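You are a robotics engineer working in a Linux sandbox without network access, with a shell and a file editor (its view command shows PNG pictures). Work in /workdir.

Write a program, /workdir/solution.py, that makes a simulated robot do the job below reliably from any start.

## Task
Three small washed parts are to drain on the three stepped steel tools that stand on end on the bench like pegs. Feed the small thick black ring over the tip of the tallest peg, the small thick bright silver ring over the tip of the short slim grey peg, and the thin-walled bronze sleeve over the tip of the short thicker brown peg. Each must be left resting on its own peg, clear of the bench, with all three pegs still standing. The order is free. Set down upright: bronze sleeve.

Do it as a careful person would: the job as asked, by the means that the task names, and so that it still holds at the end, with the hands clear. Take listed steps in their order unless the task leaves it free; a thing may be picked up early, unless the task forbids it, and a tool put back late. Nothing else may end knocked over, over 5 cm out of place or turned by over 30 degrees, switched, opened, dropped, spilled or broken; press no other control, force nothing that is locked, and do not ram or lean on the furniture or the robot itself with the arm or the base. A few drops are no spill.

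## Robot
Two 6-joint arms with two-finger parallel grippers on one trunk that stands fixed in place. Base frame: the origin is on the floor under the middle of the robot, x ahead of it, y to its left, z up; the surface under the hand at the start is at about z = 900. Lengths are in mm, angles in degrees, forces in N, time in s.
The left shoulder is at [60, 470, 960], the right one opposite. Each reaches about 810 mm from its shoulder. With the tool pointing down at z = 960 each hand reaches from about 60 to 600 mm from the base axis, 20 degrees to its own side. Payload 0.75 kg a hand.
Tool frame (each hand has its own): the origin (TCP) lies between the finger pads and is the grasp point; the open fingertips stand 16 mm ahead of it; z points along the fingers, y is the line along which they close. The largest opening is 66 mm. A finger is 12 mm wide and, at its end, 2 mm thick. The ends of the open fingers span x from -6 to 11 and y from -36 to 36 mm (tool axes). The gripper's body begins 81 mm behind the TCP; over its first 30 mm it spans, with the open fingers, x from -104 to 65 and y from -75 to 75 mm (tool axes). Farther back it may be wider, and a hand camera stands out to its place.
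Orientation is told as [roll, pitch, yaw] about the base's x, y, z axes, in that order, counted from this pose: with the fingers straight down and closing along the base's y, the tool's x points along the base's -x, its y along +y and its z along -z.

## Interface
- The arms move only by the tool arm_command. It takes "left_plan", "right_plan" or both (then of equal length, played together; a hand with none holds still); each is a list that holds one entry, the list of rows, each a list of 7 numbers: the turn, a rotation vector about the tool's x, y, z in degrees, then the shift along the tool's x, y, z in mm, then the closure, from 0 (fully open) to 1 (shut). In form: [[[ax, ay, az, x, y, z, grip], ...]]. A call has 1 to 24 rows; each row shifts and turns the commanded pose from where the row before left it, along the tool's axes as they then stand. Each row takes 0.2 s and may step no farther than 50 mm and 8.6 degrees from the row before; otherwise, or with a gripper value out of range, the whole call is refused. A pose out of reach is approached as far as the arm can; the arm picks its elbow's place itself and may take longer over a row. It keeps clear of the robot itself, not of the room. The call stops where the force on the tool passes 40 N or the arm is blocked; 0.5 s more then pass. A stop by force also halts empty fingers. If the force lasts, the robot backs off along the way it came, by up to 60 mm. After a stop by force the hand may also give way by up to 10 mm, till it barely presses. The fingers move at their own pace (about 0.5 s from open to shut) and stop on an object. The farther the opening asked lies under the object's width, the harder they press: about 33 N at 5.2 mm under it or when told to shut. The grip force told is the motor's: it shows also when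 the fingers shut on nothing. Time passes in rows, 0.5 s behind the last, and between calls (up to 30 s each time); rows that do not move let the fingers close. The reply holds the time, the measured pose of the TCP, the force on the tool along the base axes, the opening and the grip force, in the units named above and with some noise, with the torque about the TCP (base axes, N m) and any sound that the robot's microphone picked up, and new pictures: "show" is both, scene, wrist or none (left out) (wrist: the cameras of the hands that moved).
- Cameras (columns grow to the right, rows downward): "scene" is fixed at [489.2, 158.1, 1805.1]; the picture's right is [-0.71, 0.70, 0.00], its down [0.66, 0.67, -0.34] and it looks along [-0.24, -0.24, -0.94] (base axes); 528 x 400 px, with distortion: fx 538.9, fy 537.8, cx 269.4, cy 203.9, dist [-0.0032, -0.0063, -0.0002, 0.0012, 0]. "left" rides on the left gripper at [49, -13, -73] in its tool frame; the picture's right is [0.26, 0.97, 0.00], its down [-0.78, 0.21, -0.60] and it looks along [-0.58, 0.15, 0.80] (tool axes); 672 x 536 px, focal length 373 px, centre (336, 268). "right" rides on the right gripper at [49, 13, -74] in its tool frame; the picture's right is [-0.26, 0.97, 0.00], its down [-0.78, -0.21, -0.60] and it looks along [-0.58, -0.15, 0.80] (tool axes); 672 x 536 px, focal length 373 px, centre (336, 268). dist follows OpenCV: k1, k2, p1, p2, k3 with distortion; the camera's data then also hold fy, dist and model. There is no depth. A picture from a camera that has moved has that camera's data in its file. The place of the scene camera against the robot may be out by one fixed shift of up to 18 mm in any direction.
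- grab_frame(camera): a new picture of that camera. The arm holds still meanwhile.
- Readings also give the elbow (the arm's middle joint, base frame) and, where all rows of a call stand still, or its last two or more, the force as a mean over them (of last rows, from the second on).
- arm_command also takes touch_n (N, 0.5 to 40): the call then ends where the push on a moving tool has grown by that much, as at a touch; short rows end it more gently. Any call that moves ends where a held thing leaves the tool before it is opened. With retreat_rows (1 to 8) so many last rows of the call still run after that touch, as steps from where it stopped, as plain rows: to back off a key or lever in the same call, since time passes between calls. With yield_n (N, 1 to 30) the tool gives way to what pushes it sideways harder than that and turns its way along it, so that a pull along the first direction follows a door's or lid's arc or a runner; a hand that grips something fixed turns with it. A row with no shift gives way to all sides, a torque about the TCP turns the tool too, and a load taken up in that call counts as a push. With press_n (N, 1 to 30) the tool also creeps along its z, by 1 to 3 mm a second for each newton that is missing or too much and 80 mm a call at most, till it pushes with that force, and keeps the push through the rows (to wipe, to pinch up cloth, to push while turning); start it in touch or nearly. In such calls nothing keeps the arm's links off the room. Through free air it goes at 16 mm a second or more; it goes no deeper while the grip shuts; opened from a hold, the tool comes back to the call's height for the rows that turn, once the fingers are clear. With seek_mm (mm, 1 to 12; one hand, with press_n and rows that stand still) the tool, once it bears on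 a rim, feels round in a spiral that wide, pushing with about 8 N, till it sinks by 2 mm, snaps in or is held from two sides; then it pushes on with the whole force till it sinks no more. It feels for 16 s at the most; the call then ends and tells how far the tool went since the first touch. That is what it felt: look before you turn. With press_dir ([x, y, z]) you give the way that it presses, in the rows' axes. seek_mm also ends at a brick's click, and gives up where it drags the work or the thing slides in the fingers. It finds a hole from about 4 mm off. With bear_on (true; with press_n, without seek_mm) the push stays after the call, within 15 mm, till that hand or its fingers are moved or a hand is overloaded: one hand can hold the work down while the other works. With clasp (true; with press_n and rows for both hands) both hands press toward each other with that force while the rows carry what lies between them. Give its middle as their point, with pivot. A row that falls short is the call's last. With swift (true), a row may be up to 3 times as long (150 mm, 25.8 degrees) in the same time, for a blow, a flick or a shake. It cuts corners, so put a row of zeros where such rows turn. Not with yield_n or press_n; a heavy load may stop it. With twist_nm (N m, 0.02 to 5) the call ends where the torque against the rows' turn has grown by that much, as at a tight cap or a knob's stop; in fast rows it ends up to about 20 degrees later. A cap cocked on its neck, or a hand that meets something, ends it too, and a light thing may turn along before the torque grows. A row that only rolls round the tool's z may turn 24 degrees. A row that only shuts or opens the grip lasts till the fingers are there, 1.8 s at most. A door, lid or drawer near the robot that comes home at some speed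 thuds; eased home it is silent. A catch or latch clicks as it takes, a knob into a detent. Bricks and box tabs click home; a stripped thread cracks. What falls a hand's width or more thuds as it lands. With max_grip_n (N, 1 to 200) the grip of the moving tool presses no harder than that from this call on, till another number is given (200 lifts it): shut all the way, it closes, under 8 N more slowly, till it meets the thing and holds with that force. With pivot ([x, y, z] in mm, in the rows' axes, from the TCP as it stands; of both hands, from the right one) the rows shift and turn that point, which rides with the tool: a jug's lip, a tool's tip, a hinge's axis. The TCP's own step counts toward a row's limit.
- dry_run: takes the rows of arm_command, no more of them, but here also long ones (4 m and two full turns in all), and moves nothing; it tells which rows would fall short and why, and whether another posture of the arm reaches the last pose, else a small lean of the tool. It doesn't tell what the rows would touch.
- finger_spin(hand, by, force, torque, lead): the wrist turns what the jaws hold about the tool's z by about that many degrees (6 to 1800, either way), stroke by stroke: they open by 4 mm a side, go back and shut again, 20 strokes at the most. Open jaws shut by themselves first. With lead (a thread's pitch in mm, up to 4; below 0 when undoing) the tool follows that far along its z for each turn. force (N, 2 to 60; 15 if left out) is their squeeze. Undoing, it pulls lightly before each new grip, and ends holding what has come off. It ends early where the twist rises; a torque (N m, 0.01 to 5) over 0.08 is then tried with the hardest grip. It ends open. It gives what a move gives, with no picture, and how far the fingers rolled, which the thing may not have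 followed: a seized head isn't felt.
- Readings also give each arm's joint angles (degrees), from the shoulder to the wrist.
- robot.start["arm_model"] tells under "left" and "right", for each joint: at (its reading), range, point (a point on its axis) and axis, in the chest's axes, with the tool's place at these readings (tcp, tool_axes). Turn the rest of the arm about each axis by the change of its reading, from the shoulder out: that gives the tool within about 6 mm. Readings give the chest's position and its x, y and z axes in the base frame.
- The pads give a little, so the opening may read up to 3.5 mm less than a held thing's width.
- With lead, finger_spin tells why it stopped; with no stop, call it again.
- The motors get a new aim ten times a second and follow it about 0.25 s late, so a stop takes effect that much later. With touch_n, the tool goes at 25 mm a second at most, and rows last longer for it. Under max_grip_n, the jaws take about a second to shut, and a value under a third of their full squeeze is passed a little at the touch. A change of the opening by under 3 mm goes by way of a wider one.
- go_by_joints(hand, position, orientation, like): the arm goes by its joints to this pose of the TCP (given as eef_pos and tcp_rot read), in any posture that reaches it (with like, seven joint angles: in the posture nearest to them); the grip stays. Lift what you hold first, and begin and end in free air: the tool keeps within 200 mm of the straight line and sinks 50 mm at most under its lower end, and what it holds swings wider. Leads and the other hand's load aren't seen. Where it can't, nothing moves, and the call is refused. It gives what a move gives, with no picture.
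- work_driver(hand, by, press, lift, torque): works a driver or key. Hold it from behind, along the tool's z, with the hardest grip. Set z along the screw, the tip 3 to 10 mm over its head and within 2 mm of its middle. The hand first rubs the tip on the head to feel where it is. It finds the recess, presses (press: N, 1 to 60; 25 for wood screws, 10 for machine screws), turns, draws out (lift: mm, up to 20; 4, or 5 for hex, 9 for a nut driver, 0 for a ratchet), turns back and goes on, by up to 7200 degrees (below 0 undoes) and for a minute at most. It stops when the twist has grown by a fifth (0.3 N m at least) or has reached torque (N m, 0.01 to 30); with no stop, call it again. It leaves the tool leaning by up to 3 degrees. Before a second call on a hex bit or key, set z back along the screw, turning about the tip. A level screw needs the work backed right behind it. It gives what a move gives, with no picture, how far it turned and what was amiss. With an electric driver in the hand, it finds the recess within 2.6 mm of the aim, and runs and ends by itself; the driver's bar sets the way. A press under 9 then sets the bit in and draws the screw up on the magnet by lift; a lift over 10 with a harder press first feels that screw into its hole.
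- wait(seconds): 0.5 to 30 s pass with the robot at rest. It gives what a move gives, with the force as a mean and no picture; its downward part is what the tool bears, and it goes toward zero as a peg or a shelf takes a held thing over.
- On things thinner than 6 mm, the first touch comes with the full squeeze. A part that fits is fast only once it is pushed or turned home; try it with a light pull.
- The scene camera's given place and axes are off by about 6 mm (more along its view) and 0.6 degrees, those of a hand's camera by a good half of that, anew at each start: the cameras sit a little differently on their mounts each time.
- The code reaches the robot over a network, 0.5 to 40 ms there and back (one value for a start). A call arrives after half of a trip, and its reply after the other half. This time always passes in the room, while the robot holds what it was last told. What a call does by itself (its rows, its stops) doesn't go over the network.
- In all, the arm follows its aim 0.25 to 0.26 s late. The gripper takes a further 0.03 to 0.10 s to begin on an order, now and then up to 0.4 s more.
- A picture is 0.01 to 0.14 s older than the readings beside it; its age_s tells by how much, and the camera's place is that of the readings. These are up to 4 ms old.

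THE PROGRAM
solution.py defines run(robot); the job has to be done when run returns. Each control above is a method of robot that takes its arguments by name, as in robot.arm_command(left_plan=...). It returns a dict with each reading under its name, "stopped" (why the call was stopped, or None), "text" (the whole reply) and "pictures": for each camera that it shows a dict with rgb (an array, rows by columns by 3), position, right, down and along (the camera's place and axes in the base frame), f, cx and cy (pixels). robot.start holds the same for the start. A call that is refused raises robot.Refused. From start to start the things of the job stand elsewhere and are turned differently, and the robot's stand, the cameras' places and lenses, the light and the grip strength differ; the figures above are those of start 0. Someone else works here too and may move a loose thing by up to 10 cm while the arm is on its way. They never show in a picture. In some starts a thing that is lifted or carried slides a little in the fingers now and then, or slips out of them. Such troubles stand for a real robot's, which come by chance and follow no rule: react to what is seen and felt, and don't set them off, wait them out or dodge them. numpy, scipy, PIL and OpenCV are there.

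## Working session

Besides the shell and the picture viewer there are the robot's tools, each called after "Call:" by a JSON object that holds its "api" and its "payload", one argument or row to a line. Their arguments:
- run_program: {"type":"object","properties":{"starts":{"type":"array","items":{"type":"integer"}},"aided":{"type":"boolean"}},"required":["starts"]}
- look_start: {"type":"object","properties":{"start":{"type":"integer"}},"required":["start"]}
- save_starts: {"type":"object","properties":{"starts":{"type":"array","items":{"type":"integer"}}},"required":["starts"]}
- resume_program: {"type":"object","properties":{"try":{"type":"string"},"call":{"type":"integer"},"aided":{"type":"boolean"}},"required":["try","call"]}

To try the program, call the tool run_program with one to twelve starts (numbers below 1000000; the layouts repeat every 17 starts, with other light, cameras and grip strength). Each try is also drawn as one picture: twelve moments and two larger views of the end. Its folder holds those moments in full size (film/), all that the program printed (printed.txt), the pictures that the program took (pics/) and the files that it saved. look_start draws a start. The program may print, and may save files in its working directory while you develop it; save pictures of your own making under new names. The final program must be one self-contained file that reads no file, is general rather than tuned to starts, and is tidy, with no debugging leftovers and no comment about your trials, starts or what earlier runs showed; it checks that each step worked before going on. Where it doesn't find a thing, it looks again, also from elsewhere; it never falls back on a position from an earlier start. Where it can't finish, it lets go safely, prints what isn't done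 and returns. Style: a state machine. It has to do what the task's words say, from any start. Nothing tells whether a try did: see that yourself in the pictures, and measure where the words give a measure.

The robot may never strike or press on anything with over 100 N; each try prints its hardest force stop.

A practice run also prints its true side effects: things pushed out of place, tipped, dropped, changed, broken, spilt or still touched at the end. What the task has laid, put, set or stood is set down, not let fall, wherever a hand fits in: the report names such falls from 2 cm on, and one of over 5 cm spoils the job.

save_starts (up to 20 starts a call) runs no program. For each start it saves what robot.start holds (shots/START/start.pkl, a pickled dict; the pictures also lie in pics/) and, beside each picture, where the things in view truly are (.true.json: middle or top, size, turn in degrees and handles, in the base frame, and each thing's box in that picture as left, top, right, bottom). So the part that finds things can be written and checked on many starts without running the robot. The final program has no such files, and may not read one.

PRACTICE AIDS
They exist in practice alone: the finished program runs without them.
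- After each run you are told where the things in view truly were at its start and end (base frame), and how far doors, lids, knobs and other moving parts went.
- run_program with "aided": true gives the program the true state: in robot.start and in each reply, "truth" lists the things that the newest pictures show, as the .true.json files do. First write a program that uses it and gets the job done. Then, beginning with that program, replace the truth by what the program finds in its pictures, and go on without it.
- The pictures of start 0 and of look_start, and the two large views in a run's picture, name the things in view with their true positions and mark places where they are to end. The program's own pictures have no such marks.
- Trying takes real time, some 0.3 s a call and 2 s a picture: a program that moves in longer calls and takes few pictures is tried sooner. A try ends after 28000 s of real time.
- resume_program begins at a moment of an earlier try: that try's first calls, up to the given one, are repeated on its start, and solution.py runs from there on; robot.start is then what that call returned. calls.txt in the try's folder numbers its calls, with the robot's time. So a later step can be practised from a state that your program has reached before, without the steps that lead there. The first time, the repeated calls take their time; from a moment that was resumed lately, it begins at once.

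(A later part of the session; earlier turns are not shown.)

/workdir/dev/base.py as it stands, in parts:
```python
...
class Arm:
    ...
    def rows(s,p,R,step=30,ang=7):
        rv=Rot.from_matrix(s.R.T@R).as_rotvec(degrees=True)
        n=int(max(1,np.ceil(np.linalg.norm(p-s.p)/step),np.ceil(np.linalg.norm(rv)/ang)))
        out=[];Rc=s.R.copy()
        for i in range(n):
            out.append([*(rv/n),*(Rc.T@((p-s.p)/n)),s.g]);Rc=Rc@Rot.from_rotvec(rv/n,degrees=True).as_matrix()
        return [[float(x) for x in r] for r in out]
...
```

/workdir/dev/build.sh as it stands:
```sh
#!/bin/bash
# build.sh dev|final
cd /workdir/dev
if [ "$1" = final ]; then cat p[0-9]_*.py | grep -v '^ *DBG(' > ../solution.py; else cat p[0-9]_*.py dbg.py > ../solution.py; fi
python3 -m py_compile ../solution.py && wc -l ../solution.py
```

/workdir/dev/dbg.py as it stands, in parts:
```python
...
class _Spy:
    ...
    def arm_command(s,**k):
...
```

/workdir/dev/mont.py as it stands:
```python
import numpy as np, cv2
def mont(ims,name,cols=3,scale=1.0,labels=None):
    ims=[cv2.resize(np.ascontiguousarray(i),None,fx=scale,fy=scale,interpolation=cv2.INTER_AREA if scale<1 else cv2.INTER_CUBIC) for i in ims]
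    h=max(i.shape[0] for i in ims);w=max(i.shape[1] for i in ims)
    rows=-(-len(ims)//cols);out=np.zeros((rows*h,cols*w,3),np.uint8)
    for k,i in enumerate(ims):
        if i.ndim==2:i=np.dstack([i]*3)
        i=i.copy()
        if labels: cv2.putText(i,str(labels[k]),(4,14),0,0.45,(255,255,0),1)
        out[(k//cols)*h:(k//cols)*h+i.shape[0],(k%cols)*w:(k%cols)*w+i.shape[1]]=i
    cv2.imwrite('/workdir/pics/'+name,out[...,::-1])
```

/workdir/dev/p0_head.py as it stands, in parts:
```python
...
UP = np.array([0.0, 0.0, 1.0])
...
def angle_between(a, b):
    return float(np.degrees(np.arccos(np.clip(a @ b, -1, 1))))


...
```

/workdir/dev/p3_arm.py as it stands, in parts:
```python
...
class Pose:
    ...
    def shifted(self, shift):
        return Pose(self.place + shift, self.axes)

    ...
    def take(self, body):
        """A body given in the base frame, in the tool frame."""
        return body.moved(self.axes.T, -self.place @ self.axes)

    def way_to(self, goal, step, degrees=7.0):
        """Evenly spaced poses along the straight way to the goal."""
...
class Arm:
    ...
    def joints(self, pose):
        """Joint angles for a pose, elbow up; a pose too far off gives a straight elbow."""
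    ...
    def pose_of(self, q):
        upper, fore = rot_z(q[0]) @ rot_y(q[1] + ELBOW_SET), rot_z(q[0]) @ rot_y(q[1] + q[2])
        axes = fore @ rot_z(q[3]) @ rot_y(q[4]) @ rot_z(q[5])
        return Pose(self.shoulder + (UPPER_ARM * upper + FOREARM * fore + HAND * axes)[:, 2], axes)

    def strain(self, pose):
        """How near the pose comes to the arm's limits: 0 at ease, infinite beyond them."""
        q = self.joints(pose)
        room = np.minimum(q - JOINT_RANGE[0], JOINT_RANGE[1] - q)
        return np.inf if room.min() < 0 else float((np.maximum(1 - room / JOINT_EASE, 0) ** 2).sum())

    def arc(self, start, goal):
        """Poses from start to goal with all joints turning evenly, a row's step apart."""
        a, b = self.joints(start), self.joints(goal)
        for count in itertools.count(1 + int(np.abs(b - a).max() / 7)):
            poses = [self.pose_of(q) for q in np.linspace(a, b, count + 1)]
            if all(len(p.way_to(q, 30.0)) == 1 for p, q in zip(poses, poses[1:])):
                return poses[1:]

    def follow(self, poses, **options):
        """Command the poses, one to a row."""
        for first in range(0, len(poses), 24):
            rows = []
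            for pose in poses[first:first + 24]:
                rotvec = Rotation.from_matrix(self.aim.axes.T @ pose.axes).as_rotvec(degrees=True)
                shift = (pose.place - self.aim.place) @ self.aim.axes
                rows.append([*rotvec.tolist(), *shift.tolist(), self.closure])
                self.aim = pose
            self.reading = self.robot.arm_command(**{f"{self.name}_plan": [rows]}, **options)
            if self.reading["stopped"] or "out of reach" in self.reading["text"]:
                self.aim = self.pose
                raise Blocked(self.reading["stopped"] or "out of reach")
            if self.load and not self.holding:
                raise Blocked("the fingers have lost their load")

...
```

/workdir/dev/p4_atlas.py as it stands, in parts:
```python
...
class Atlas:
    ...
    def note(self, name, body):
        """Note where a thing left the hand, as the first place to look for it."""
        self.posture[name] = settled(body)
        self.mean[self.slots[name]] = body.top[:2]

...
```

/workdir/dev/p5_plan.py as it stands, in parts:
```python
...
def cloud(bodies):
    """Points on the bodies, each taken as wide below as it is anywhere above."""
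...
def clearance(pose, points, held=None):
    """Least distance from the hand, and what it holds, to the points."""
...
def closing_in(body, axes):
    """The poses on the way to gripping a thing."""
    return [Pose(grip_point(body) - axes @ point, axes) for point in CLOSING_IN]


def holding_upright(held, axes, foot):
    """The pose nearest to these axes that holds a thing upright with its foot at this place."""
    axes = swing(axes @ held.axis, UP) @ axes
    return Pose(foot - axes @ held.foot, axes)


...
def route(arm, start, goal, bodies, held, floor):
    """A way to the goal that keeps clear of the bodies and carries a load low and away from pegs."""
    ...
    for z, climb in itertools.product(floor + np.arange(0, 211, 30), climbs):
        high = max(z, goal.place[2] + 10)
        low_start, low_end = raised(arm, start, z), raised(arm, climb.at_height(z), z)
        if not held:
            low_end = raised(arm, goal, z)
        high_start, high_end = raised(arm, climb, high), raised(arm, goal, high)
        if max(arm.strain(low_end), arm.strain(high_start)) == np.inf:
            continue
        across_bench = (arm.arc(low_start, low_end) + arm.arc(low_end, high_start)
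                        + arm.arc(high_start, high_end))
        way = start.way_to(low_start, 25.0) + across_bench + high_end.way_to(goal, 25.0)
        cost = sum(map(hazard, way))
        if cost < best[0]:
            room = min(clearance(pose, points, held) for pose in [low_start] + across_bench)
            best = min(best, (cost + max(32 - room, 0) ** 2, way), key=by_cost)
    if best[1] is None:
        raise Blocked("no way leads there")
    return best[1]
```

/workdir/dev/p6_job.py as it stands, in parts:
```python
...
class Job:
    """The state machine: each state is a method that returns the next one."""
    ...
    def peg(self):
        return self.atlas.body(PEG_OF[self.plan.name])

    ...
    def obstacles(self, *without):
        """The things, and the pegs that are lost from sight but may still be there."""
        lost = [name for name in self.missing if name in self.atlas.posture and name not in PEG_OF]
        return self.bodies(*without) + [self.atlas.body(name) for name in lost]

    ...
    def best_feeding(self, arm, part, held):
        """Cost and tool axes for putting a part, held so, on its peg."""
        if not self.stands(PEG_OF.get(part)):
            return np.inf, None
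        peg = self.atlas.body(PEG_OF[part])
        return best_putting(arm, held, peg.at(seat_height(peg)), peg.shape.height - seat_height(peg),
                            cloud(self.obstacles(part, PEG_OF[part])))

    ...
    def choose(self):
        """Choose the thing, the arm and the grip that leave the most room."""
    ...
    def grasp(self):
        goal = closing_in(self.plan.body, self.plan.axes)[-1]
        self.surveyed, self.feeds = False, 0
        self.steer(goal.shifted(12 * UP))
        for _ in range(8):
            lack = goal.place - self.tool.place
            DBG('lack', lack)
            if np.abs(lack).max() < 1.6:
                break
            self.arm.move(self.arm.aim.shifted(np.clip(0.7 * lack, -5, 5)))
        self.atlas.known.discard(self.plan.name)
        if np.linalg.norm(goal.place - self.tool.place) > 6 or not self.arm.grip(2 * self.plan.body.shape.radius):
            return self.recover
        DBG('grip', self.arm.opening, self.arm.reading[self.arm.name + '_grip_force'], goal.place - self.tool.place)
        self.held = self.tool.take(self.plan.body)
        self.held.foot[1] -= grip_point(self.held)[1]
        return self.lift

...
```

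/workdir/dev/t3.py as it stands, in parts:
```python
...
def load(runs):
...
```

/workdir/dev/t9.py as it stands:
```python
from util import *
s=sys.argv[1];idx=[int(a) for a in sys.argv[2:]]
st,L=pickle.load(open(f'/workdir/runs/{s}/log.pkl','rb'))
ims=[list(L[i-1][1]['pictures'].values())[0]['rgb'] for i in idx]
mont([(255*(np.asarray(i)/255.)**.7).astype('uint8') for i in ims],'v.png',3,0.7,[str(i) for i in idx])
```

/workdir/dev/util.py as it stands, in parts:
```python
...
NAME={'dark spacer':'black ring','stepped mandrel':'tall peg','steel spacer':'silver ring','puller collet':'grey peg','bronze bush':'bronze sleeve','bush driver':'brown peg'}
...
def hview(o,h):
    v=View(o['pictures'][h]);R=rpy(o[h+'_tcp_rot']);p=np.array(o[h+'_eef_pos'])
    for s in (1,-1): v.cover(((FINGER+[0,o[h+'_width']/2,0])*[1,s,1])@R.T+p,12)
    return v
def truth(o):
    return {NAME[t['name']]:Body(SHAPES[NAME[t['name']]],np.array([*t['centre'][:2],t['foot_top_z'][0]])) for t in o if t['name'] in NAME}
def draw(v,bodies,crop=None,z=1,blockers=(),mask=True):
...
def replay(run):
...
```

```bash
cd /workdir/dev; cat > ed.py <<'E'
def sub(f,a,b):
    s=open('/workdir/dev/'+f).read(); assert s.count(a)==1,(f,a,s.count(a)); open('/workdir/dev/'+f,'w').write(s.replace(a,b))
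E
python3 - <<'E'
from ed import sub
sub('p3_arm.py','''            rows = []
            for pose in poses[first:first + 24]:
                rotvec = Rotation.from_matrix(self.aim.axes.T @ pose.axes).as_rotvec(degrees=True)
                shift = (pose.place - self.aim.place) @ self.aim.axes
                rows.append([*rotvec.tolist(), *shift.tolist(), self.closure])
                self.aim = pose
            self.reading = self.robot.arm_command(**{f"{self.name}_plan": [rows]}, **options)
''','''            way, rows = [self.aim] + poses[first:first + 24], []
            for last, pose in zip(way, way[1:]):
                rotvec = Rotation.from_matrix(last.axes.T @ pose.axes).as_rotvec(degrees=True)
                shift = (pose.place - last.place) @ last.axes
                rows.append([*rotvec.tolist(), *shift.tolist(), self.closure])
            self.reading = self.robot.arm_command(**{f"{self.name}_plan": [rows]}, **options)
            self.aim = way[-1]
''')
E
cat > t7.py <<'E'
from util import *
import types
for s in range(17):
    st=pickle.load(open(f'../shots/{s}/start.pkl','rb'));J=Job(types.SimpleNamespace(start=st));J.use=lambda a:None
    T=truth(json.load(open(f'../shots/{s}/pics/000_scene.true.json'))['things'])
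    for n,b in T.items():J.atlas.note(n,b);J.atlas.known.add(n)
    out=[];t=time.time();tr=0
    while J.choose()==J.approach:
        p=J.plan;g=closing_in(p.body,p.axes);held=g[-1].take(p.body);c,ax=J.best_feeding(p.arm,p.name,held)
        t0=time.time();way=route(p.arm,g[-1].shifted(40*UP),holding_upright(held,ax,J.peg.top+33*UP),J.obstacles(p.name),held,970);tr+=time.time()-t0
        pts=cloud(J.obstacles(p.name))
        out.append(f"{p.name[:3]} {p.arm.name[0]} {p.to_peg:d} l{angle_between(p.axes[:,2],-UP):.0f} rows{len(way)} low{sum(w.place[2]<985 for w in way)} min{min(w.place[2] for w in way):.0f} max{max(w.place[2] for w in way):.0f} r{min(clearance(w,pts,held) for w in way):.0f}")
        J.atlas.known.discard(p.name);J.on_peg.add(p.name)
    print(s,' | '.join(out),round(time.time()-t,1),round(tr,1))
E
python3 t7.py
```

```text
0 bla l 1 l28 rows17 low5 min970 max1127 r33 | bro r 1 l28 rows16 low6 min970 max1069 r33 | sil r 1 l28 rows10 low2 min970 max1061 r33 5.7 1.4
1 bro r 1 l28 rows15 low5 min970 max1071 r33 | sil l 1 l28 rows10 low2 min970 max1060 r32 | bla l 1 l44 rows22 low9 min967 max1132 r33 4.4 1.9
2 bla r 1 l28 rows15 low4 min970 max1130 r33 | sil r 1 l28 rows14 low1 min982 max1065 r32 | bro r 1 l24 rows17 low6 min970 max1069 r33 3.6 1.7
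3 bla l 1 l28 rows17 low5 min970 max1129 r33 | bro r 1 l24 rows13 low3 min970 max1077 r33 | sil r 1 l16 rows24 low1 min982 max1067 r23 4.2 1.8
4 sil r 1 l28 rows15 low6 min970 max1059 r33 | bro r 1 l28 rows15 low6 min970 max1072 r33 | bla l 1 l32 rows18 low6 min970 max1132 r33 3.9 1.7
5 sil r 1 l28 rows18 low8 min970 max1066 r33 | bla r 1 l40 rows20 low8 min970 max1129 r33 | bro r 1 l4 rows17 low0 min986 max1069 r31 4.6 1.9
6 bro r 1 l28 rows14 low4 min970 max1073 r33 | bla l 1 l44 rows20 low8 min967 max1131 r33 | sil r 1 l24 rows13 low4 min970 max1059 r33 5.2 1.9
7 bla l 1 l24 rows14 low2 min970 max1130 r33 | bro r 1 l28 rows21 low10 min970 max1069 r33 | sil r 1 l44 rows10 low2 min970 max1060 r33 4.2 1.5
8 bla l 1 l28 rows17 low5 min969 max1127 r33 | bro r 1 l28 rows17 low0 min986 max1069 r33 | sil r 1 l24 rows29 low0 min988 max1064 r22 6.2 2.6
9 bro r 1 l28 rows15 low5 min970 max1070 r33 | bla l 1 l40 rows16 low4 min970 max1127 r33 | sil r 1 l44 rows14 low1 min982 max1064 r33 4.7 1.8
10 bro r 1 l28 rows11 low0 min986 max1070 r33 | bla l 1 l36 rows16 low4 min970 max1132 r33 | sil r 1 l28 rows26 low0 min988 max1060 r20 6.9 2.1
11 bla l 1 l28 rows17 low5 min970 max1130 r33 | bro r 1 l28 rows12 low2 min970 max1069 r33 | sil r 1 l44 rows28 low17 min946 max1063 r31 5.4 2.5
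12 bro r 1 l24 rows12 low2 min970 max1073 r33 | sil r 1 l28 rows14 low0 min986 max1066 r33 | bla l 1 l40 rows18 low6 min970 max1129 r33 5.0 2.3
13 bro r 1 l28 rows13 low3 min970 max1076 r33 | bla l 1 l28 rows13 low2 min970 max1128 r32 | sil l 1 l28 rows12 low2 min970 max1059 r32 3.9 1.5
14 sil r 1 l28 rows16 low7 min968 max1061 r31 | bro r 1 l24 rows28 low17 min961 max1072 r33 | bla l 1 l36 rows29 low1 min985 max1127 r16 5.5 2.1
15 bro r 1 l28 rows12 low2 min970 max1077 r33 | bla l 1 l28 rows13 low1 min982 max1127 r32 | sil l 1 l36 rows14 low5 min970 max1059 r33 3.7 1.8
16 bla l 1 l28 rows16 low4 min970 max1132 r33 | bro r 1 l28 rows16 low6 min970 max1069 r33 | sil r 1 l40 rows30 low0 min985 max1092 r23 7.4 2.7
```

```bash
cd /workdir/dev; python3 - <<'E'
from ed import sub
sub('p3_arm.py','''    def arc(self, start, goal):
        """Poses from start to goal with all joints turning evenly, a row's step apart."""
        a, b = self.joints(start), self.joints(goal)
        for count in itertools.count(1 + int(np.abs(b - a).max() / 7)):
            poses = [self.pose_of(q) for q in np.linspace(a, b, count + 1)]
''','''    def leg(self, start, goal):
        """Poses a row's step apart: straight if the arm is at ease so, else by even joint turns."""
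        straight = start.way_to(goal, 28.0)
        if max(map(self.strain, straight)) < 0.2 + max(self.strain(start), self.strain(goal)):
            return straight
        a, b = self.joints(start), self.joints(goal)
        for count in itertools.count(1 + int(np.abs(b - a).max() / 7)):
            poses = [self.pose_of(q) for q in np.linspace(a, b, count + 1)]
''')
sub('p5_plan.py','''        across_bench = (arm.arc(low_start, low_end) + arm.arc(low_end, high_start)
                        + arm.arc(high_start, high_end))
''','''        across_bench = (arm.leg(low_start, low_end) + arm.leg(low_end, high_start)
                        + arm.leg(high_start, high_end))
''')
sub('p5_plan.py','''            room = min(clearance(pose, points, held) for pose in [low_start] + across_bench)
''','''            room = min(min(clearance(pose, points, held), pose.place[2] - floor + 34)
                       for pose in [low_start] + across_bench)
''')
E
python3 t7.py | sed -n '4p;9p;11,12p;15p;17p'; ./build.sh dev
```

```text
3 bla l 1 l28 rows15 low2 min970 max1127 r33 | bro r 1 l24 rows13 low3 min970 max1069 r33 | sil r 1 l16 rows20 low1 min982 max1058 r23 3.6 1.1
8 bla l 1 l28 rows18 low5 min970 max1127 r33 | bro r 1 l28 rows12 low0 min986 max1069 r33 | sil r 1 l24 rows28 low0 min988 max1060 r22 5.6 1.6
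10 bro r 1 l28 rows11 low0 min986 max1069 r33 | bla l 1 l36 rows13 low2 min970 max1127 r33 | sil r 1 l28 rows26 low0 min988 max1060 r20 6.0 1.4
11 bla l 1 l28 rows15 low2 min970 max1127 r33 | bro r 1 l28 rows12 low2 min970 max1069 r33 | sil r 1 l44 rows15 low5 min970 max1059 r31 4.4 1.4
14 sil r 1 l28 rows11 low2 min970 max1059 r31 | bro r 1 l24 rows21 low11 min970 max1069 r33 | bla l 1 l36 rows28 low1 min985 max1127 r16 4.9 1.4
16 bla l 1 l28 rows15 low2 min970 max1127 r33 | bro r 1 l28 rows13 low2 min970 max1069 r33 | sil r 1 l40 rows23 low0 min985 max1090 r23 6.0 1.5
1326 ../solution.py
```

Call:
{"api": "run_program", "payload": {
  "starts": [1,4,8],
  "aided": true
}}

```text
start 1: the program ran to its end; ended at 5471 s after 1146 calls; force stops 1, the hardest at 44 N; side effects: none; picture: runs/008_start1/film.png
truly, at the start (base frame, mm): dark spacer middle [341.0, 176.0, 913.0], turned 133.0 degrees; stepped mandrel middle [497.0, 7.0, 980.0], turned 176.0 degrees; steel spacer middle [302.0, 7.0, 914.0], turned -119.0 degrees; puller collet middle [396.0, 1.0, 945.0], turned -2.0 degrees; bronze bush middle [369.0, -175.0, 922.0], turned 170.0 degrees; bush driver middle [429.0, -103.0, 946.0], turned 123.0 degrees; red shop rag middle [396.0, 521.0, 901.0], its own corners [[298.0, 610.0, 901.0], [307.0, 428.0, 901.0], [492.0, 440.0, 902.0], [480.0, 622.0, 901.0]], 92% lying open; inspection cover middle [400.0, 310.0, 904.0], turned -90.0 degrees; gauge needle middle [652.0, 417.0, 1063.0], turned to -0.0 degrees (shut 0.0, open 270.0); oil seal middle [580.0, 530.0, 926.0], slid to 0.0 (shut 0.0, open 8.0); seal carrier middle [580.0, 530.0, 912.0], turned -90.0 degrees; pliers handle middle [541.0, -213.0, 906.0], turned to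 -0.0 degrees (shut 0.0, open 14.0); wire brush middle [380.0, 820.0, 920.0], turned -90.0 degrees; gauge lifter middle [680.0, 391.0, 1011.0], slid to -0.0 (shut 0.0, open 20.0); circlip pliers middle [571.0, -231.0, 905.0], turned -90.0 degrees
truly, at the end (base frame, mm): dark spacer middle [341.0, 176.0, 913.0], turned 133.0 degrees; stepped mandrel middle [497.0, 7.0, 980.0], turned 176.0 degrees; steel spacer middle [397.0, 2.0, 975.0], turned -141.0 degrees; puller collet middle [396.0, 1.0, 945.0], turned -2.0 degrees; bronze bush middle [429.0, -103.0, 994.0], turned -46.0 degrees; bush driver middle [429.0, -103.0, 946.0], turned 123.0 degrees; inspection cover middle [400.0, 310.0, 904.0], turned -90.0 degrees
truly, parts that move: gauge needle turns from 0 (shut) to 270 (open) degrees: -0 at the start, -0 to -0 on the way, -0 at the end; oil seal slides from 0 (shut) to 8 (open) mm: 0 at the start, 0 to 0 on the way, 0 at the end; pliers handle turns from 0 (shut) to 14 (open) degrees: -0 at the start, -0 to -0 on the way, -0 at the end; gauge lifter slides from 0 (shut) to 20 (open) mm: -0 at the start, -0 to -0 on the way, -0 at the end; bolted input shaft turns from 0 (shut) to 360 (open) degrees: 0 at the start, 0 to 0 on the way, 0 at the end; press ram slides from 0 (shut) to 85 (open) mm: 0 at the start, 0 to 0 on the way, 0 at the end; hosed input shaft turns from 0 (shut) to 360 (open) degrees: -0 at the start, -0 to -0 on the way, -0 at the end; bolt shank slides from 0 (shut) to 63 (open) mm: 0 at the start, 0 to 0 on the way, 0 at the end
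Interrupted in 'release': stopped in row 1 (left hand): the force on the tool passed its limit at 44 N (the readings are from after the stop); the commanded pose is now the measured one
Not done: the black ring is not on the tall peg.
Not done: the silver ring is not on the grey peg.
Not done: the grey peg is not seen standing.
Not done: the bronze sleeve is not on the brown peg.
real 8002 cpu 4543

start 4: the program ran to its end; ended at 2793 s after 605 calls; force stops 0; side effects: none; picture: runs/008_start4/film.png
truly, at the start (base frame, mm): dark spacer middle [350.0, 114.0, 913.0], turned -45.0 degrees; stepped mandrel middle [451.0, 40.0, 980.0], turned 106.0 degrees; steel spacer middle [332.0, -42.0, 914.0], turned -90.0 degrees; puller collet middle [444.0, -270.0, 945.0], turned 45.0 degrees; bronze bush middle [311.0, -235.0, 922.0], turned 160.0 degrees; bush driver middle [413.0, -371.0, 946.0], turned 74.0 degrees; red shop rag middle [346.0, 521.0, 901.0], its own corners [[248.0, 610.0, 901.0], [257.0, 428.0, 901.0], [442.0, 440.0, 902.0], [430.0, 622.0, 901.0]], 92% lying open; inspection cover middle [350.0, 310.0, 904.0], turned -90.0 degrees; gauge needle middle [602.0, 417.0, 1063.0], turned to -0.0 degrees (shut 0.0, open 270.0); pliers handle middle [491.0, -213.0, 906.0], turned to -0.0 degrees (shut 0.0, open 14.0); oil seal middle [530.0, 530.0, 926.0], slid to 0.0 (shut 0.0, open 8.0); seal carrier middle [530.0, 530.0, 912.0], turned -90.0 degrees; circlip pliers middle [521.0, -231.0, 905.0], turned -90.0 degrees; gauge lifter middle [630.0, 391.0, 1011.0], slid to -0.0 (shut 0.0, open 20.0); neutral switch middle [589.0, -297.0, 910.0], turned -135.0 degrees; breather middle [592.0, -317.0, 907.0], turned 37.0 degrees
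truly, at the end (base frame, mm): dark spacer middle [451.0, 41.0, 1023.0], turned -36.0 degrees; stepped mandrel middle [451.0, 40.0, 980.0], turned 106.0 degrees; steel spacer middle [444.0, -271.0, 975.0], turned -125.0 degrees; puller collet middle [444.0, -270.0, 945.0], turned 45.0 degrees; bronze bush middle [412.0, -371.0, 994.0], turned 129.0 degrees; bush driver middle [413.0, -371.0, 946.0], turned 74.0 degrees; inspection cover middle [350.0, 310.0, 904.0], turned -90.0 degrees; bolted input shaft middle [634.0, -585.0, 1112.0], turned to 0.0 degrees (shut 0.0, open 360.0)
truly, parts that move: gauge needle turns from 0 (shut) to 270 (open) degrees: -0 at the start, -0 to -0 on the way, -0 at the end; pliers handle turns from 0 (shut) to 14 (open) degrees: -0 at the start, -0 to -0 on the way, -0 at the end; oil seal slides from 0 (shut) to 8 (open) mm: 0 at the start, 0 to 0 on the way, 0 at the end; gauge lifter slides from 0 (shut) to 20 (open) mm: -0 at the start, -0 to -0 on the way, -0 at the end; bolted input shaft turns from 0 (shut) to 360 (open) degrees: 0 at the start, 0 to 0 on the way, 0 at the end; press ram slides from 0 (shut) to 85 (open) mm: 0 at the start, 0 to 0 on the way, 0 at the end; bolt shank slides from 0 (shut) to 63 (open) mm: 0 at the start, 0 to 0 on the way, 0 at the end; inner mounting bolt turns from 0 (shut) to 14283 (open) degrees: 0 at the start, 0 to 0 on the way, 0 at the end
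Not done: the silver ring is not on the grey peg.
Not done: the grey peg is not seen standing.
real 3875 cpu 2243

start 8: the program ran to its end; ended at 852 s after 259 calls; force stops 0; side effects: none; picture: runs/008_start8/film.png
truly, at the start (base frame, mm): dark spacer middle [433.0, 202.0, 913.0], turned -144.0 degrees; stepped mandrel middle [309.0, 40.0, 980.0], turned 148.0 degrees; steel spacer middle [389.0, -175.0, 914.0], turned -90.0 degrees; puller collet middle [460.0, -57.0, 945.0], turned 20.0 degrees; bronze bush middle [452.0, -160.0, 922.0], turned -23.0 degrees; bush driver middle [360.0, -247.0, 946.0], turned -153.0 degrees; red shop rag middle [396.0, 571.0, 901.0], its own corners [[297.0, 660.0, 901.0], [307.0, 478.0, 901.0], [492.0, 490.0, 902.0], [480.0, 672.0, 901.0]], 92% lying open; inspection cover middle [400.0, 360.0, 904.0], turned -90.0 degrees; pliers handle middle [541.0, -162.0, 906.0], turned to -0.0 degrees (shut 0.0, open 14.0); gauge needle middle [652.0, 467.0, 1063.0], turned to -0.0 degrees (shut 0.0, open 270.0); circlip pliers middle [571.0, -181.0, 905.0], turned -90.0 degrees; oil seal middle [580.0, 580.0, 926.0], slid to 0.0 (shut 0.0, open 8.0); seal carrier middle [580.0, 580.0, 912.0], turned -90.0 degrees; gauge lifter middle [680.0, 441.0, 1011.0], slid to -0.0 (shut 0.0, open 20.0); neutral switch middle [639.0, -246.0, 910.0], turned -135.0 degrees; breather middle [642.0, -267.0, 907.0], turned 37.0 degrees
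truly, at the end (base frame, mm): dark spacer middle [309.0, 41.0, 1023.0], turned -172.0 degrees; stepped mandrel middle [309.0, 40.0, 980.0], turned 148.0 degrees; steel spacer middle [460.0, -57.0, 975.0], turned 23.0 degrees; puller collet middle [460.0, -57.0, 945.0], turned 20.0 degrees; bronze bush middle [360.0, -247.0, 994.0], turned -4.0 degrees; bush driver middle [360.0, -247.0, 946.0], turned -153.0 degrees; inspection cover middle [400.0, 360.0, 904.0], turned -90.0 degrees; bolted input shaft middle [685.0, -534.0, 1112.0], turned to 0.0 degrees (shut 0.0, open 360.0)
truly, parts that move: pliers handle turns from 0 (shut) to 14 (open) degrees: -0 at the start, -0 to -0 on the way, -0 at the end; gauge needle turns from 0 (shut) to 270 (open) degrees: -0 at the start, -0 to -0 on the way, -0 at the end; oil seal slides from 0 (shut) to 8 (open) mm: 0 at the start, 0 to 0 on the way, 0 at the end; gauge lifter slides from 0 (shut) to 20 (open) mm: -0 at the start, -0 to -0 on the way, -0 at the end; bolted input shaft turns from 0 (shut) to 360 (open) degrees: 0 at the start, 0 to 0 on the way, 0 at the end; bolt shank slides from 0 (shut) to 63 (open) mm: 0 at the start, 0 to 0 on the way, 0 at the end; inner mounting bolt turns from 0 (shut) to 14283 (open) degrees: 0 at the start, 0 to 0 on the way, 0 at the end; press ram slides from 0 (shut) to 85 (open) mm: 0 at the start, 0 to 0 on the way, 0 at the end
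Not done: the silver ring is not on the grey peg.
Not done: the grey peg is not seen standing.
real 1296 cpu 616
```

```bash
cd /workdir; for s in 8 4 1; do echo == $s; grep -E "STATE (survey|recover|set_down|back_off|search)|PLAN|MISS|adopt|seated|REPLY" runs/008_start$s/dbg.txt | head -42 | cut -c1-130; done
```

```text
== 8
2 STATE search
4 adopt black ring 0.75 [426.2 205.7 915.6] [0. 0. 1.] True
8 adopt tall peg 0.77 [307.   47.5 985. ] [0. 0. 1.] True
8 adopt grey peg 0.73 [461.  -48.5 947.5] [-0.  0.  1.] True
15 seated silver ring 0.71 371 0.23 [6.6 0.9 5.7] 1.8
15 adopt bronze sleeve 0.71 [ 456.4 -154.2  921.1] [0. 0. 1.] True
15 adopt silver ring 0.67 [ 393.3 -171.1  915.8] [ 0. -0.  1.] True
15 adopt brown peg 0.66 [ 361.9 -248.5  952.1] [-0.  0.  1.] True
15 PLAN black ring left 0.0 28 True
64 MISS tall peg 0.68 187 0.43
64 seated black ring 0.5 151 0.82 [-0.1  0.4 -0.2] 1.1
64 PLAN bronze sleeve right 0.1 28 True
102 MISS brown peg 0.6 189 0.31
102 seated bronze sleeve 0.97 149 0.86 [1.2 0.6 0.4] 1.4
102 PLAN silver ring right 3.3 24 True
104 seated bronze sleeve 0.91 212 0.8 [ 0.2 -1.7 -0.4] 1.4
106 seated bronze sleeve 0.75 164 0.75 [ 1.7 -0.4  0. ] 1.2
146 MISS grey peg 0.88 181 0.48
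146 STATE survey
152 seated bronze sleeve 1.0 280 0.84 [ 0.8  0.8 -1.3] 2.3
152 adopt silver ring 0.71 [ 177.4 -236.8  926.3] [ 1.   0.  -0.1] True
154 seated black ring 0.6 261 0.85 [ 1.2  2.8 -2.7] 2.0
154 STATE search
156 seated bronze sleeve 1.0 375 0.86 [ 1.3  0.7 -1.5] 2.6
158 seated bronze sleeve 1.0 360 0.87 [ 2.1  1.  -2.3] 1.9
165 seated black ring 0.63 381 0.86 [-0.4  1.2  0.7] 2.6
167 seated black ring 0.57 268 0.89 [-1.7  1.6  1.4] 3.4
173 seated black ring 0.58 279 0.89 [-0.3  0.9  0.3] 1.7
182 seated black ring 0.6 333 0.87 [ 2.9  5.3 -5.8] 2.6
188 seated bronze sleeve 0.92 280 0.86 [ 0.1 -1.5 -0.6] 4.4
190 seated black ring 0.58 235 0.83 [ 0.2  1.  -3.8] 3.9
201 PLAN silver ring right -1.8 35 False
205 MISS silver ring 1.0 223 0.44
205 STATE survey
209 seated bronze sleeve 1.0 286 0.84 [ 0.6  0.7 -1. ] 2.2
209 adopt silver ring 0.7 [ 260.7 -198.6  919.4] [1.  0.  0.1] True
211 seated black ring 0.4 291 0.95 [-0.7  2.4 -3.6] 4.2
211 STATE search
213 seated bronze sleeve 1.0 374 0.87 [ 1.4  1.1 -2.7] 2.5
215 MISS brown peg 0.56 399 0.47
215 MISS tall peg 0.64 477 0.55
215 seated bronze sleeve 1.0 359 0.84 [ 1.1 16.6 -2.1] 2.9
== 4
2 STATE search
6 adopt black ring 0.68 [363.3 107.5 908. ] [-0.  0.  1.] True
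8 adopt tall peg 0.7 [456.9  35.4 980.4] [-0.  0.  1.] True
11 adopt brown peg 0.71 [ 409.  -351.3  953.5] [-0. -0.  1.] True
11 adopt grey peg 0.69 [ 433.4 -259.4  943.2] [ 0. -0.  1.] True
13 seated bronze sleeve 0.78 394 0.28 [-15.3   1.6  -1. ] 2.0
13 adopt bronze sleeve 0.72 [ 307.3 -235.8  920.3] [ 0. -0.  1.] True
13 adopt silver ring 0.71 [329.8 -42.2 913.2] [-0. -0.  1.] True
13 PLAN silver ring right 0.0 28 True
58 MISS grey peg 0.81 170 0.41
58 STATE survey
64 STATE search
70 adopt silver ring 0.76 [214.5 102.1 925. ] [ 1.  -0.  -0.1] True
75 MISS tall peg 1.0 495 0.59
83 MISS tall peg 0.67 401 0.63
111 PLAN silver ring left -3.9 40 False
114 MISS silver ring 1.0 218 0.41
114 STATE survey
119 adopt silver ring 0.65 [ 185.8 -199.5  946.1] [ 1. -0. -0.] True
123 STATE search
170 adopt grey peg 0.54 [ 445.7 -273.6  945.4] [-0.1  0.   1. ] True
170 PLAN silver ring right -2.9 35 False
174 MISS silver ring 1.0 224 0.47
174 STATE survey
178 MISS grey peg 1.0 325 0.46
181 adopt silver ring 0.64 [208.9  73.8 944.3] [ 1. -0. -0.] True
181 STATE search
187 adopt silver ring 0.75 [ 186.3 -113.1  925.5] [ 1.  -0.  -0.2] True
209 MISS silver ring 0.57 429 0.53
228 PLAN silver ring right -1.9 35 False
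231 MISS silver ring 1.0 221 0.43
231 STATE survey
235 STATE search
248 adopt silver ring 0.63 [ 209.5 -167.9  929.5] [ 1.  -0.  -0.1] True
282 PLAN silver ring right -0.9 35 False
286 MISS silver ring 1.0 222 0.4
286 STATE survey
293 adopt silver ring 0.7 [209.5  74.6 944. ] [ 1. -0. -0.] True
293 adopt silver ring 0.64 [209.1 150.9 936.6] [ 1.  0. -0.] True
293 STATE search
340 PLAN bronze sleeve right 0.1 28 True
378 MISS brown peg 0.59 189 0.2
== 1
2 STATE search
6 adopt black ring 0.74 [344.8 171.9 914.9] [-0.  0.  1.] True
8 adopt silver ring 0.71 [295.3  10.9 917.9] [ 0. -0.  1.] True
8 adopt grey peg 0.7 [390.1  -0.3 946.1] [-0. -0.  1.] True
11 MISS silver ring 0.8 559 0.33
13 adopt bronze sleeve 0.78 [ 363.5 -174.1  921.1] [ 0. -0.  1.] True
15 adopt tall peg 0.69 [494.3   4.9 982.7] [-0. -0.  1.] True
15 adopt brown peg 0.66 [ 427.5 -104.8  946.9] [-0. -0.  1.] True
15 PLAN bronze sleeve right 0.0 28 True
30 MISS brown peg 0.19 161 0.23
30 STATE set_down
45 seated bronze sleeve 0.76 216 0.31 [ 0.9 -0.6 -0.8] 0.9
45 STATE survey
47 seated bronze sleeve 0.97 352 0.28 [-7.5 -4.2 -9.5] 1.5
47 adopt bronze sleeve 0.64 [ 164.5 -169.9  920.6] [ 1.  -0.  -0.2] True
49 STATE search
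49 PLAN bronze sleeve right -3.8 40 False
51 MISS bronze sleeve 1.0 223 0.24
51 STATE survey
55 seated bronze sleeve 1.0 285 0.28 [-10.9  -4.4  -3.2] 1.1
58 STATE search
71 seated bronze sleeve 1.0 316 0.24 [-6.7 -1.6 -5.7] 1.1
71 adopt bronze sleeve 0.69 [296.4 146.  917. ] [ 1. -0. -0.] True
71 PLAN silver ring left 0.0 28 True
85 STATE set_down
118 REPLY stopped in row 1 (left hand): the force on the tool passed its limit at 44 N (the readings are from after the stop); the
118 STATE recover
119 STATE survey
121 MISS bronze sleeve 0.67 300 0.4
121 seated silver ring 0.73 332 0.27 [ -3.  -10.6   1.7] 1.1
121 adopt silver ring 0.74 [304.8   9.  913.7] [-0.  0.  1.] True
123 MISS bronze sleeve 1.0 345 0.47
123 adopt bronze sleeve 0.66 [156.  226.2 919.4] [ 1. -0. -0.] True
123 STATE search
123 PLAN bronze sleeve left -0.5 35 False
125 MISS bronze sleeve 1.0 218 0.4
125 STATE survey
132 seated bronze sleeve 1.0 284 0.28 [-11.9  -5.7  -0.3] 1.1
132 adopt bronze sleeve 0.65 [253.7 -88.1 927.7] [ 1.   0.  -0.1] True
132 STATE search
132 PLAN bronze sleeve right -1.8 40 False
134 MISS bronze sleeve 1.0 222 0.37
```

```bash
cd /workdir; awk '($1>=15 && $1<=47) || ($1>=78 && $1<=118)' runs/008_start1/dbg.txt | cut -c1-110 | grep -v lack; ls -la runs/008_start1/log.pkl; cd dev; python3 t9.py 008_start1 28 30 45 47 85 55
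```

```text
15 absorb grey peg False 0.74 1.0 [-2.3  1.4  1.7  0.  -0.2] 0.4
15 absorb silver ring False 0.86 1.0 [-0.4 -1.1  0.  -0.2 -0.2] 0.3
15 adopt tall peg 0.69 [494.3   4.9 982.7] [-0. -0.  1.] True
15 absorb tall peg True 0.69 1.0 [ 0.   0.   2.6 -0.5 -0.4] 0.5
15 adopt brown peg 0.66 [ 427.5 -104.8  946.9] [-0. -0.  1.] True
15 absorb brown peg True 0.66 1.0 [ 0.   0.   0.2 -0.3 -0.5] 0.2
15 STATE choose
15 PLAN bronze sleeve right 0.0 28 True
15 STATE approach
17 absorb bronze sleeve False 0.86 1.0 [-2.   2.1  4.5  0.5 -0.4] 1.7
17 absorb brown peg False 0.68 1.0 [-2.9  2.9 -0.5 -0.2 -0.2] 0.8
17 absorb silver ring False 0.82 0.9 [ 0.1 -0.7 -0.8 -0.3  0. ] 0.7
17 absorb tall peg False 0.71 0.92 [-1.1  0.   0.4 -0.2 -0.2] 0.3
19 absorb bronze sleeve False 0.88 0.89 [-1.6  0.2  0.9  0.2 -0.3] 1.6
19 absorb brown peg False 0.7 1.0 [-0.8  0.1 -0.  -0.4 -0.2] 0.9
19 absorb tall peg False 0.7 0.84 [-0.6 -0.1  0.  -0.3 -0.3] 0.3
21 absorb bronze sleeve False 0.85 1.0 [-0.1  0.9  0.   0.3 -0.2] 0.9
21 absorb brown peg False 0.74 0.93 [ 0.6  0.3 -0.4 -0.3 -0.7] 2.6
21 absorb tall peg False 0.67 0.74 [-0.5  0.5  0.2 -0.1 -0.2] 0.6
21 STATE grasp
26 grip 38.4 33.1 [ 0.1 -0.6 -0.5]
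26 STATE lift
28 held 0.52 0.59 [13.1 -2.9 23.7] [-40.8   0.9 -40.2]
28 STATE carry
29 STATE align
30    TRUE bronze bush gap -1.0 [ 4. -4.] tilt 22 0
30 held 0.46 0.6 [13.6 -3.  22.7] [-40.5  -0.4 -40.6]
30 MISS brown peg 0.19 161 0.23
30 STATE set_down
32 held 0.45 0.72 [22.9 -1.3 30.8] [-44.   -2.6 -36.6]
32 absorb silver ring False 0.81 1.0 [  6.7  -9.6 -14.5   0.1   2.9] 19.3
34 held 0.52 0.6 [13.4 -1.8 28.7] [-44.2   3.7 -36.3]
34 absorb silver ring False 0.74 0.77 [ 0.6 -0.8  0.3  0.4  0.3] 0.5
36 down 12.4 [-0.   0.5]
37 down 8.6 [0.1 0.5]
38 down 6.4 [0.1 0.3]
39 down 5.2 [0.1 0.2]
40 down 5.1 [-0.2  0. ]
41 down 4.8 [-0.3 -0.2]
41 STATE release
45 absorb brown peg False 0.68 1.0 [ 0.5 -4.1 -2.5 -0.   0.1] 5.1
45 absorb grey peg False 0.75 0.88 [ 1.2  1.7 -1.4  0.4  0.1] 2.5
45 absorb silver ring False 0.83 1.0 [-0.5 -0.4  0.3  0.2  0.3] 0.6
45 absorb tall peg False 0.68 0.56 [ 0.7 -1.   0.1  0.3  0.1] 1.0
45 seated bronze sleeve 0.76 216 0.31 [ 0.9 -0.6 -0.8] 0.9
45 STATE survey
47 absorb brown peg False 0.7 1.0 [ 1.8  5.6  4.8 -0.9 -0.9] 2.5
47 absorb grey peg False 0.74 1.0 [-0.1 -0.4 -0.8 -0.3 -0.2] 0.4
47 absorb tall peg False 0.7 1.0 [-0.4 -0.  -0.3 -0.4 -0.3] 0.5
47 seated bronze sleeve 0.97 352 0.28 [-7.5 -4.2 -9.5] 1.5
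47 adopt bronze sleeve 0.64 [ 164.5 -169.9  920.6] [ 1.  -0.  -0.2] True
47 absorb bronze sleeve True 0.79 0.72 [ 0.   0.  -1.9 -0.7  0. ] 0.0
78 absorb silver ring False 0.82 1.0 [ 0.3  0.1  0.4  0.  -0.1] 0.3
78 absorb brown peg False 0.71 1.0 [-1.1  0.7  0.2 -0.5  0.1] 1.1
78 STATE grasp
83 grip 41.9 32.9 [-0.7 -0.3 -0.5]
83 STATE lift
85 held 0.45 0.83 [18.3  3.8 32.5] [-18.4  -2.1 -54.2]
85 STATE set_down
87 held 0.47 0.83 [22.3  3.  34.2] [-29.3   0.7 -49.3]
87 absorb brown peg False 0.67 1.0 [-1.2  0.9  0.2 -0.6  0.3] 1.1
89 held 0.46 0.83 [20.1  3.1 30.2] [-18.4  -1.4 -54.3]
89 absorb brown peg False 0.68 0.94 [-0.7  0.9 -0.1 -0.3  0.3] 0.6
91 down 18.1 [-0.1  0.1]
92 down 17.5 [-0.2  0.5]
93 down 16.9 [-0.6  1. ]
94 down 16.8 [-0.7  1.4]
95 down 16.5 [-0.9  1.7]
96 down 16.4 [-1.1  2.2]
97 down 16.3 [-1.3  2.5]
98 down 16.3 [-1.3  2.5]
99 down 16.3 [-1.3  2.5]
100 down 16.3 [-1.3  2.6]
101 down 16.1 [-1.4  2.7]
102 down 16.1 [-1.4  2.8]
103 down 15.3 [-1.3  2.9]
104 down 13.0 [-1.3  2.7]
105 down 12.6 [-1.2  2.5]
106 down 10.3 [-1.2  2.5]
107 down 8.8 [-1.2  2.3]
108 down 8.5 [-1.   2.2]
109 down 5.6 [-0.9  1.9]
110 down 5.2 [-1.   1.9]
111 down 2.6 [-0.9  1.9]
112 down -0.6 [-0.6  1.7]
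113 down -2.8 [-0.6  1.6]
114 down -5.2 [-0.4  1.4]
115 down -7.2 [-0.3  1.3]
116 down -7.2 [-0.4  1.4]
117 down -7.3 [-0.4  1.6]
117 STATE release
118 REPLY stopped in row 1 (left hand): the force on the tool passed its limit at 44 N (the readings are from 
118 STATE recover
-rw-r--r-- 1 agent agent 523153873 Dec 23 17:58 runs/008_start1/log.pkl
```

View /workdir/pics/v.png

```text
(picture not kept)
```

```bash
cd /workdir; for s in 1 4 8; do echo == $s; grep -A2 -E "^[0-9]+ grip " runs/008_start$s/dbg.txt | grep -v -E "STATE|^--" | cut -c1-100; done
cd dev; cat > slim.py <<'E'
# keep only the first N calls of a big log
import pickle,sys
f=f'/workdir/runs/{sys.argv[1]}/log.pkl';st,L=pickle.load(open(f,'rb'));n=int(sys.argv[2])
for k,o in L[n:]:
    h='left' if 'left_plan' in k else 'right'
    if o[h+'_eef_pos'][2]>1120: o['pictures']={}
pickle.dump((st,L),open(f,'wb'))
E
python3 slim.py 008_start1 135; python3 slim.py 008_start4 120; cat > t11.py <<'E'
from util import *
# true place of the held part in the read tool frame
for run in sys.argv[1:]:
    print('==',run);last=-9;n=0
    for i,a,k,o in replay(run):
        if a.opening>60: n=0
        if o.get('pictures') and 25<a.opening<50:
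            for t in o['truth']:
                if t['name'] in NAME and 'peg' not in NAME[t['name']] and np.linalg.norm(t['centre']-a.pose.place)<45:
                    n+=1
                    if n in(1,2,3,6): print(i,NAME[t['name']][:6],((t['centre']-a.pose.place)@a.pose.axes).round(0),'tilt',t['tilt'],a.opening,o[a.name+'_grip_force'],'z',t['foot_top_z'][0])
E
python3 t11.py 008_start1 008_start4 007_start1
```

```text
== 1
26 grip 38.4 33.1 [ 0.1 -0.6 -0.5]
28 held 0.52 0.59 [13.1 -2.9 23.7] [-40.8   0.9 -40.2]
83 grip 41.9 32.9 [-0.7 -0.3 -0.5]
85 held 0.45 0.83 [18.3  3.8 32.5] [-18.4  -2.1 -54.2]
208 grip 45.1 32.8 [-1.7  1.1 -0.4]
210 held 0.83 0.75 [14.8  2.7 20.1] [-26.8   0.4 -50.6]
536 grip 36.1 27.2 [ 0.5 -0.4 -0.4]
538 held 0.87 0.62 [25.  -2.3 21.2] [-43.5   0.1 -37.3]
931 grip 38.9 32.7 [-0.1 -0.8 -0. ]
933 held 0.75 0.67 [17.2 -0.4 28.2] [-26.8  -0.5 -50.6]
== 4
24 grip 42.6 29.1 [ 0.5 -0.3  0.8]
26 held 0.86 0.68 [13.7 -4.  19.7] [-25.6   0.6 -51.2]
351 grip 36.1 27.4 [-0.7 -0.2  0.2]
353 held 0.7 0.64 [17.6 -3.6 28.3] [-26.4   1.9 -50.8]
450 grip 44.0 30.0 [ 0.1  0.6 -2.8]
452 held 0.81 0.68 [15.8  1.8 20.9] [-30.6  -0.3 -48.5]
== 8
27 grip 43.8 21.2 [-0.6  0.3  0.3]
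29 held 0.86 0.67 [11.8  2.1 20.3] [-25.7  -0.2 -51.2]
75 grip 38.8 25.1 [-0.5  0.3 -1.2]
77 held 0.71 0.67 [17.5  0.2 29.2] [-26.5  -0.4 -50.8]
118 grip 42.7 21.8 [-0.4 -0.1 -0. ]
120 held 0.78 0.7 [12.5  1.4 21.2] [-22.4   0.5 -52.7]
== 008_start1
28 bronze [ 24. -10.  34.] tilt 1 36.1 27.5 z 900.0
30 bronze [25. -6. 34.] tilt 22 36.1 26.6 z 992.0
32 bronze [-7.  1. 34.] tilt 92 36.1 33.3 z 926.0
85 silver [16.  1. 25.] tilt 0 41.9 32.9 z 901.0
87 silver [17.  2. 24.] tilt 1 41.9 32.6 z 900.0
89 silver [17.  2. 25.] tilt 2 41.9 32.5 z 902.0
210 silver [ 8.  3. 10.] tilt 3 45.1 32.6 z 914.0
212 silver [ 8.  2. 10.] tilt 1 45.1 33.0 z 1011.0
214 silver [ 9.  2. 10.] tilt 1 45.1 33.4 z 1010.0
225 silver [ 8.  2. 10.] tilt 0 45.1 32.6 z 978.0
538 bronze [ 2.  2. 10.] tilt 88 36.1 26.5 z 918.0
541 bronze [ -2. -17.  21.] tilt 7 36.1 26.1 z 930.0
543 bronze [  3. -18.  24.] tilt 10 36.1 26.0 z 921.0
933 bronze [ 9. -9. 13.] tilt 2 38.9 32.8 z 922.0
935 bronze [ 9. -8. 14.] tilt 1 38.9 33.0 z 1026.0
937 bronze [ 9. -9. 14.] tilt 0 38.9 33.4 z 1022.0
947 bronze [ 8. -8. 14.] tilt 1 38.9 33.1 z 1024.0
== 008_start4
26 silver [ 8. -4. 12.] tilt 2 42.6 28.2 z 919.0
28 silver [ 7. -3. 12.] tilt 2 42.6 27.8 z 1013.0
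30 silver [ 7. -3. 12.] tilt 1 42.6 28.6 z 1020.0
46 silver [ 6. -2. 13.] tilt 3 42.6 27.7 z 982.0
353 bronze [ 8. -3. 13.] tilt 2 36.1 27.1 z 928.0
355 bronze [ 7. -2. 13.] tilt 1 36.1 27.3 z 1028.0
357 bronze [ 7. -3. 13.] tilt 1 36.1 27.8 z 1024.0
370 bronze [ 6. -2. 13.] tilt 1 36.1 26.7 z 985.0
452 black  [12.  5.  1.] tilt 2 43.7 30.2 z 913.0
454 black  [13.  3. -0.] tilt 4 42.3 33.0 z 1084.0
456 black  [13.  4. -0.] tilt 2 42.3 32.5 z 1066.0
466 black  [13.  5. -0.] tilt 0 42.3 32.3 z 1066.0
== 007_start1
38 bronze [ 8. -8. 15.] tilt 2 38.4 33.1 z 928.0
40 bronze [ 8. -7. 16.] tilt 2 36.0 32.8 z 1057.0
42 bronze [ 9. -8. 16.] tilt 1 36.0 33.0 z 1019.0
55 bronze [ 8. -8. 16.] tilt 1 36.0 32.4 z 983.0
78 silver [ 10. -10.  15.] tilt 2 45.3 32.7 z 923.0
80 silver [  8. -11.  17.] tilt 1 45.3 33.1 z 1063.0
82 silver [  7. -11.  17.] tilt 1 45.3 32.6 z 1017.0
93 silver [  7. -12.  18.] tilt 1 45.3 33.3 z 977.0
120 black  [ 8. -0. 11.] tilt 2 43.0 33.0 z 934.0
```

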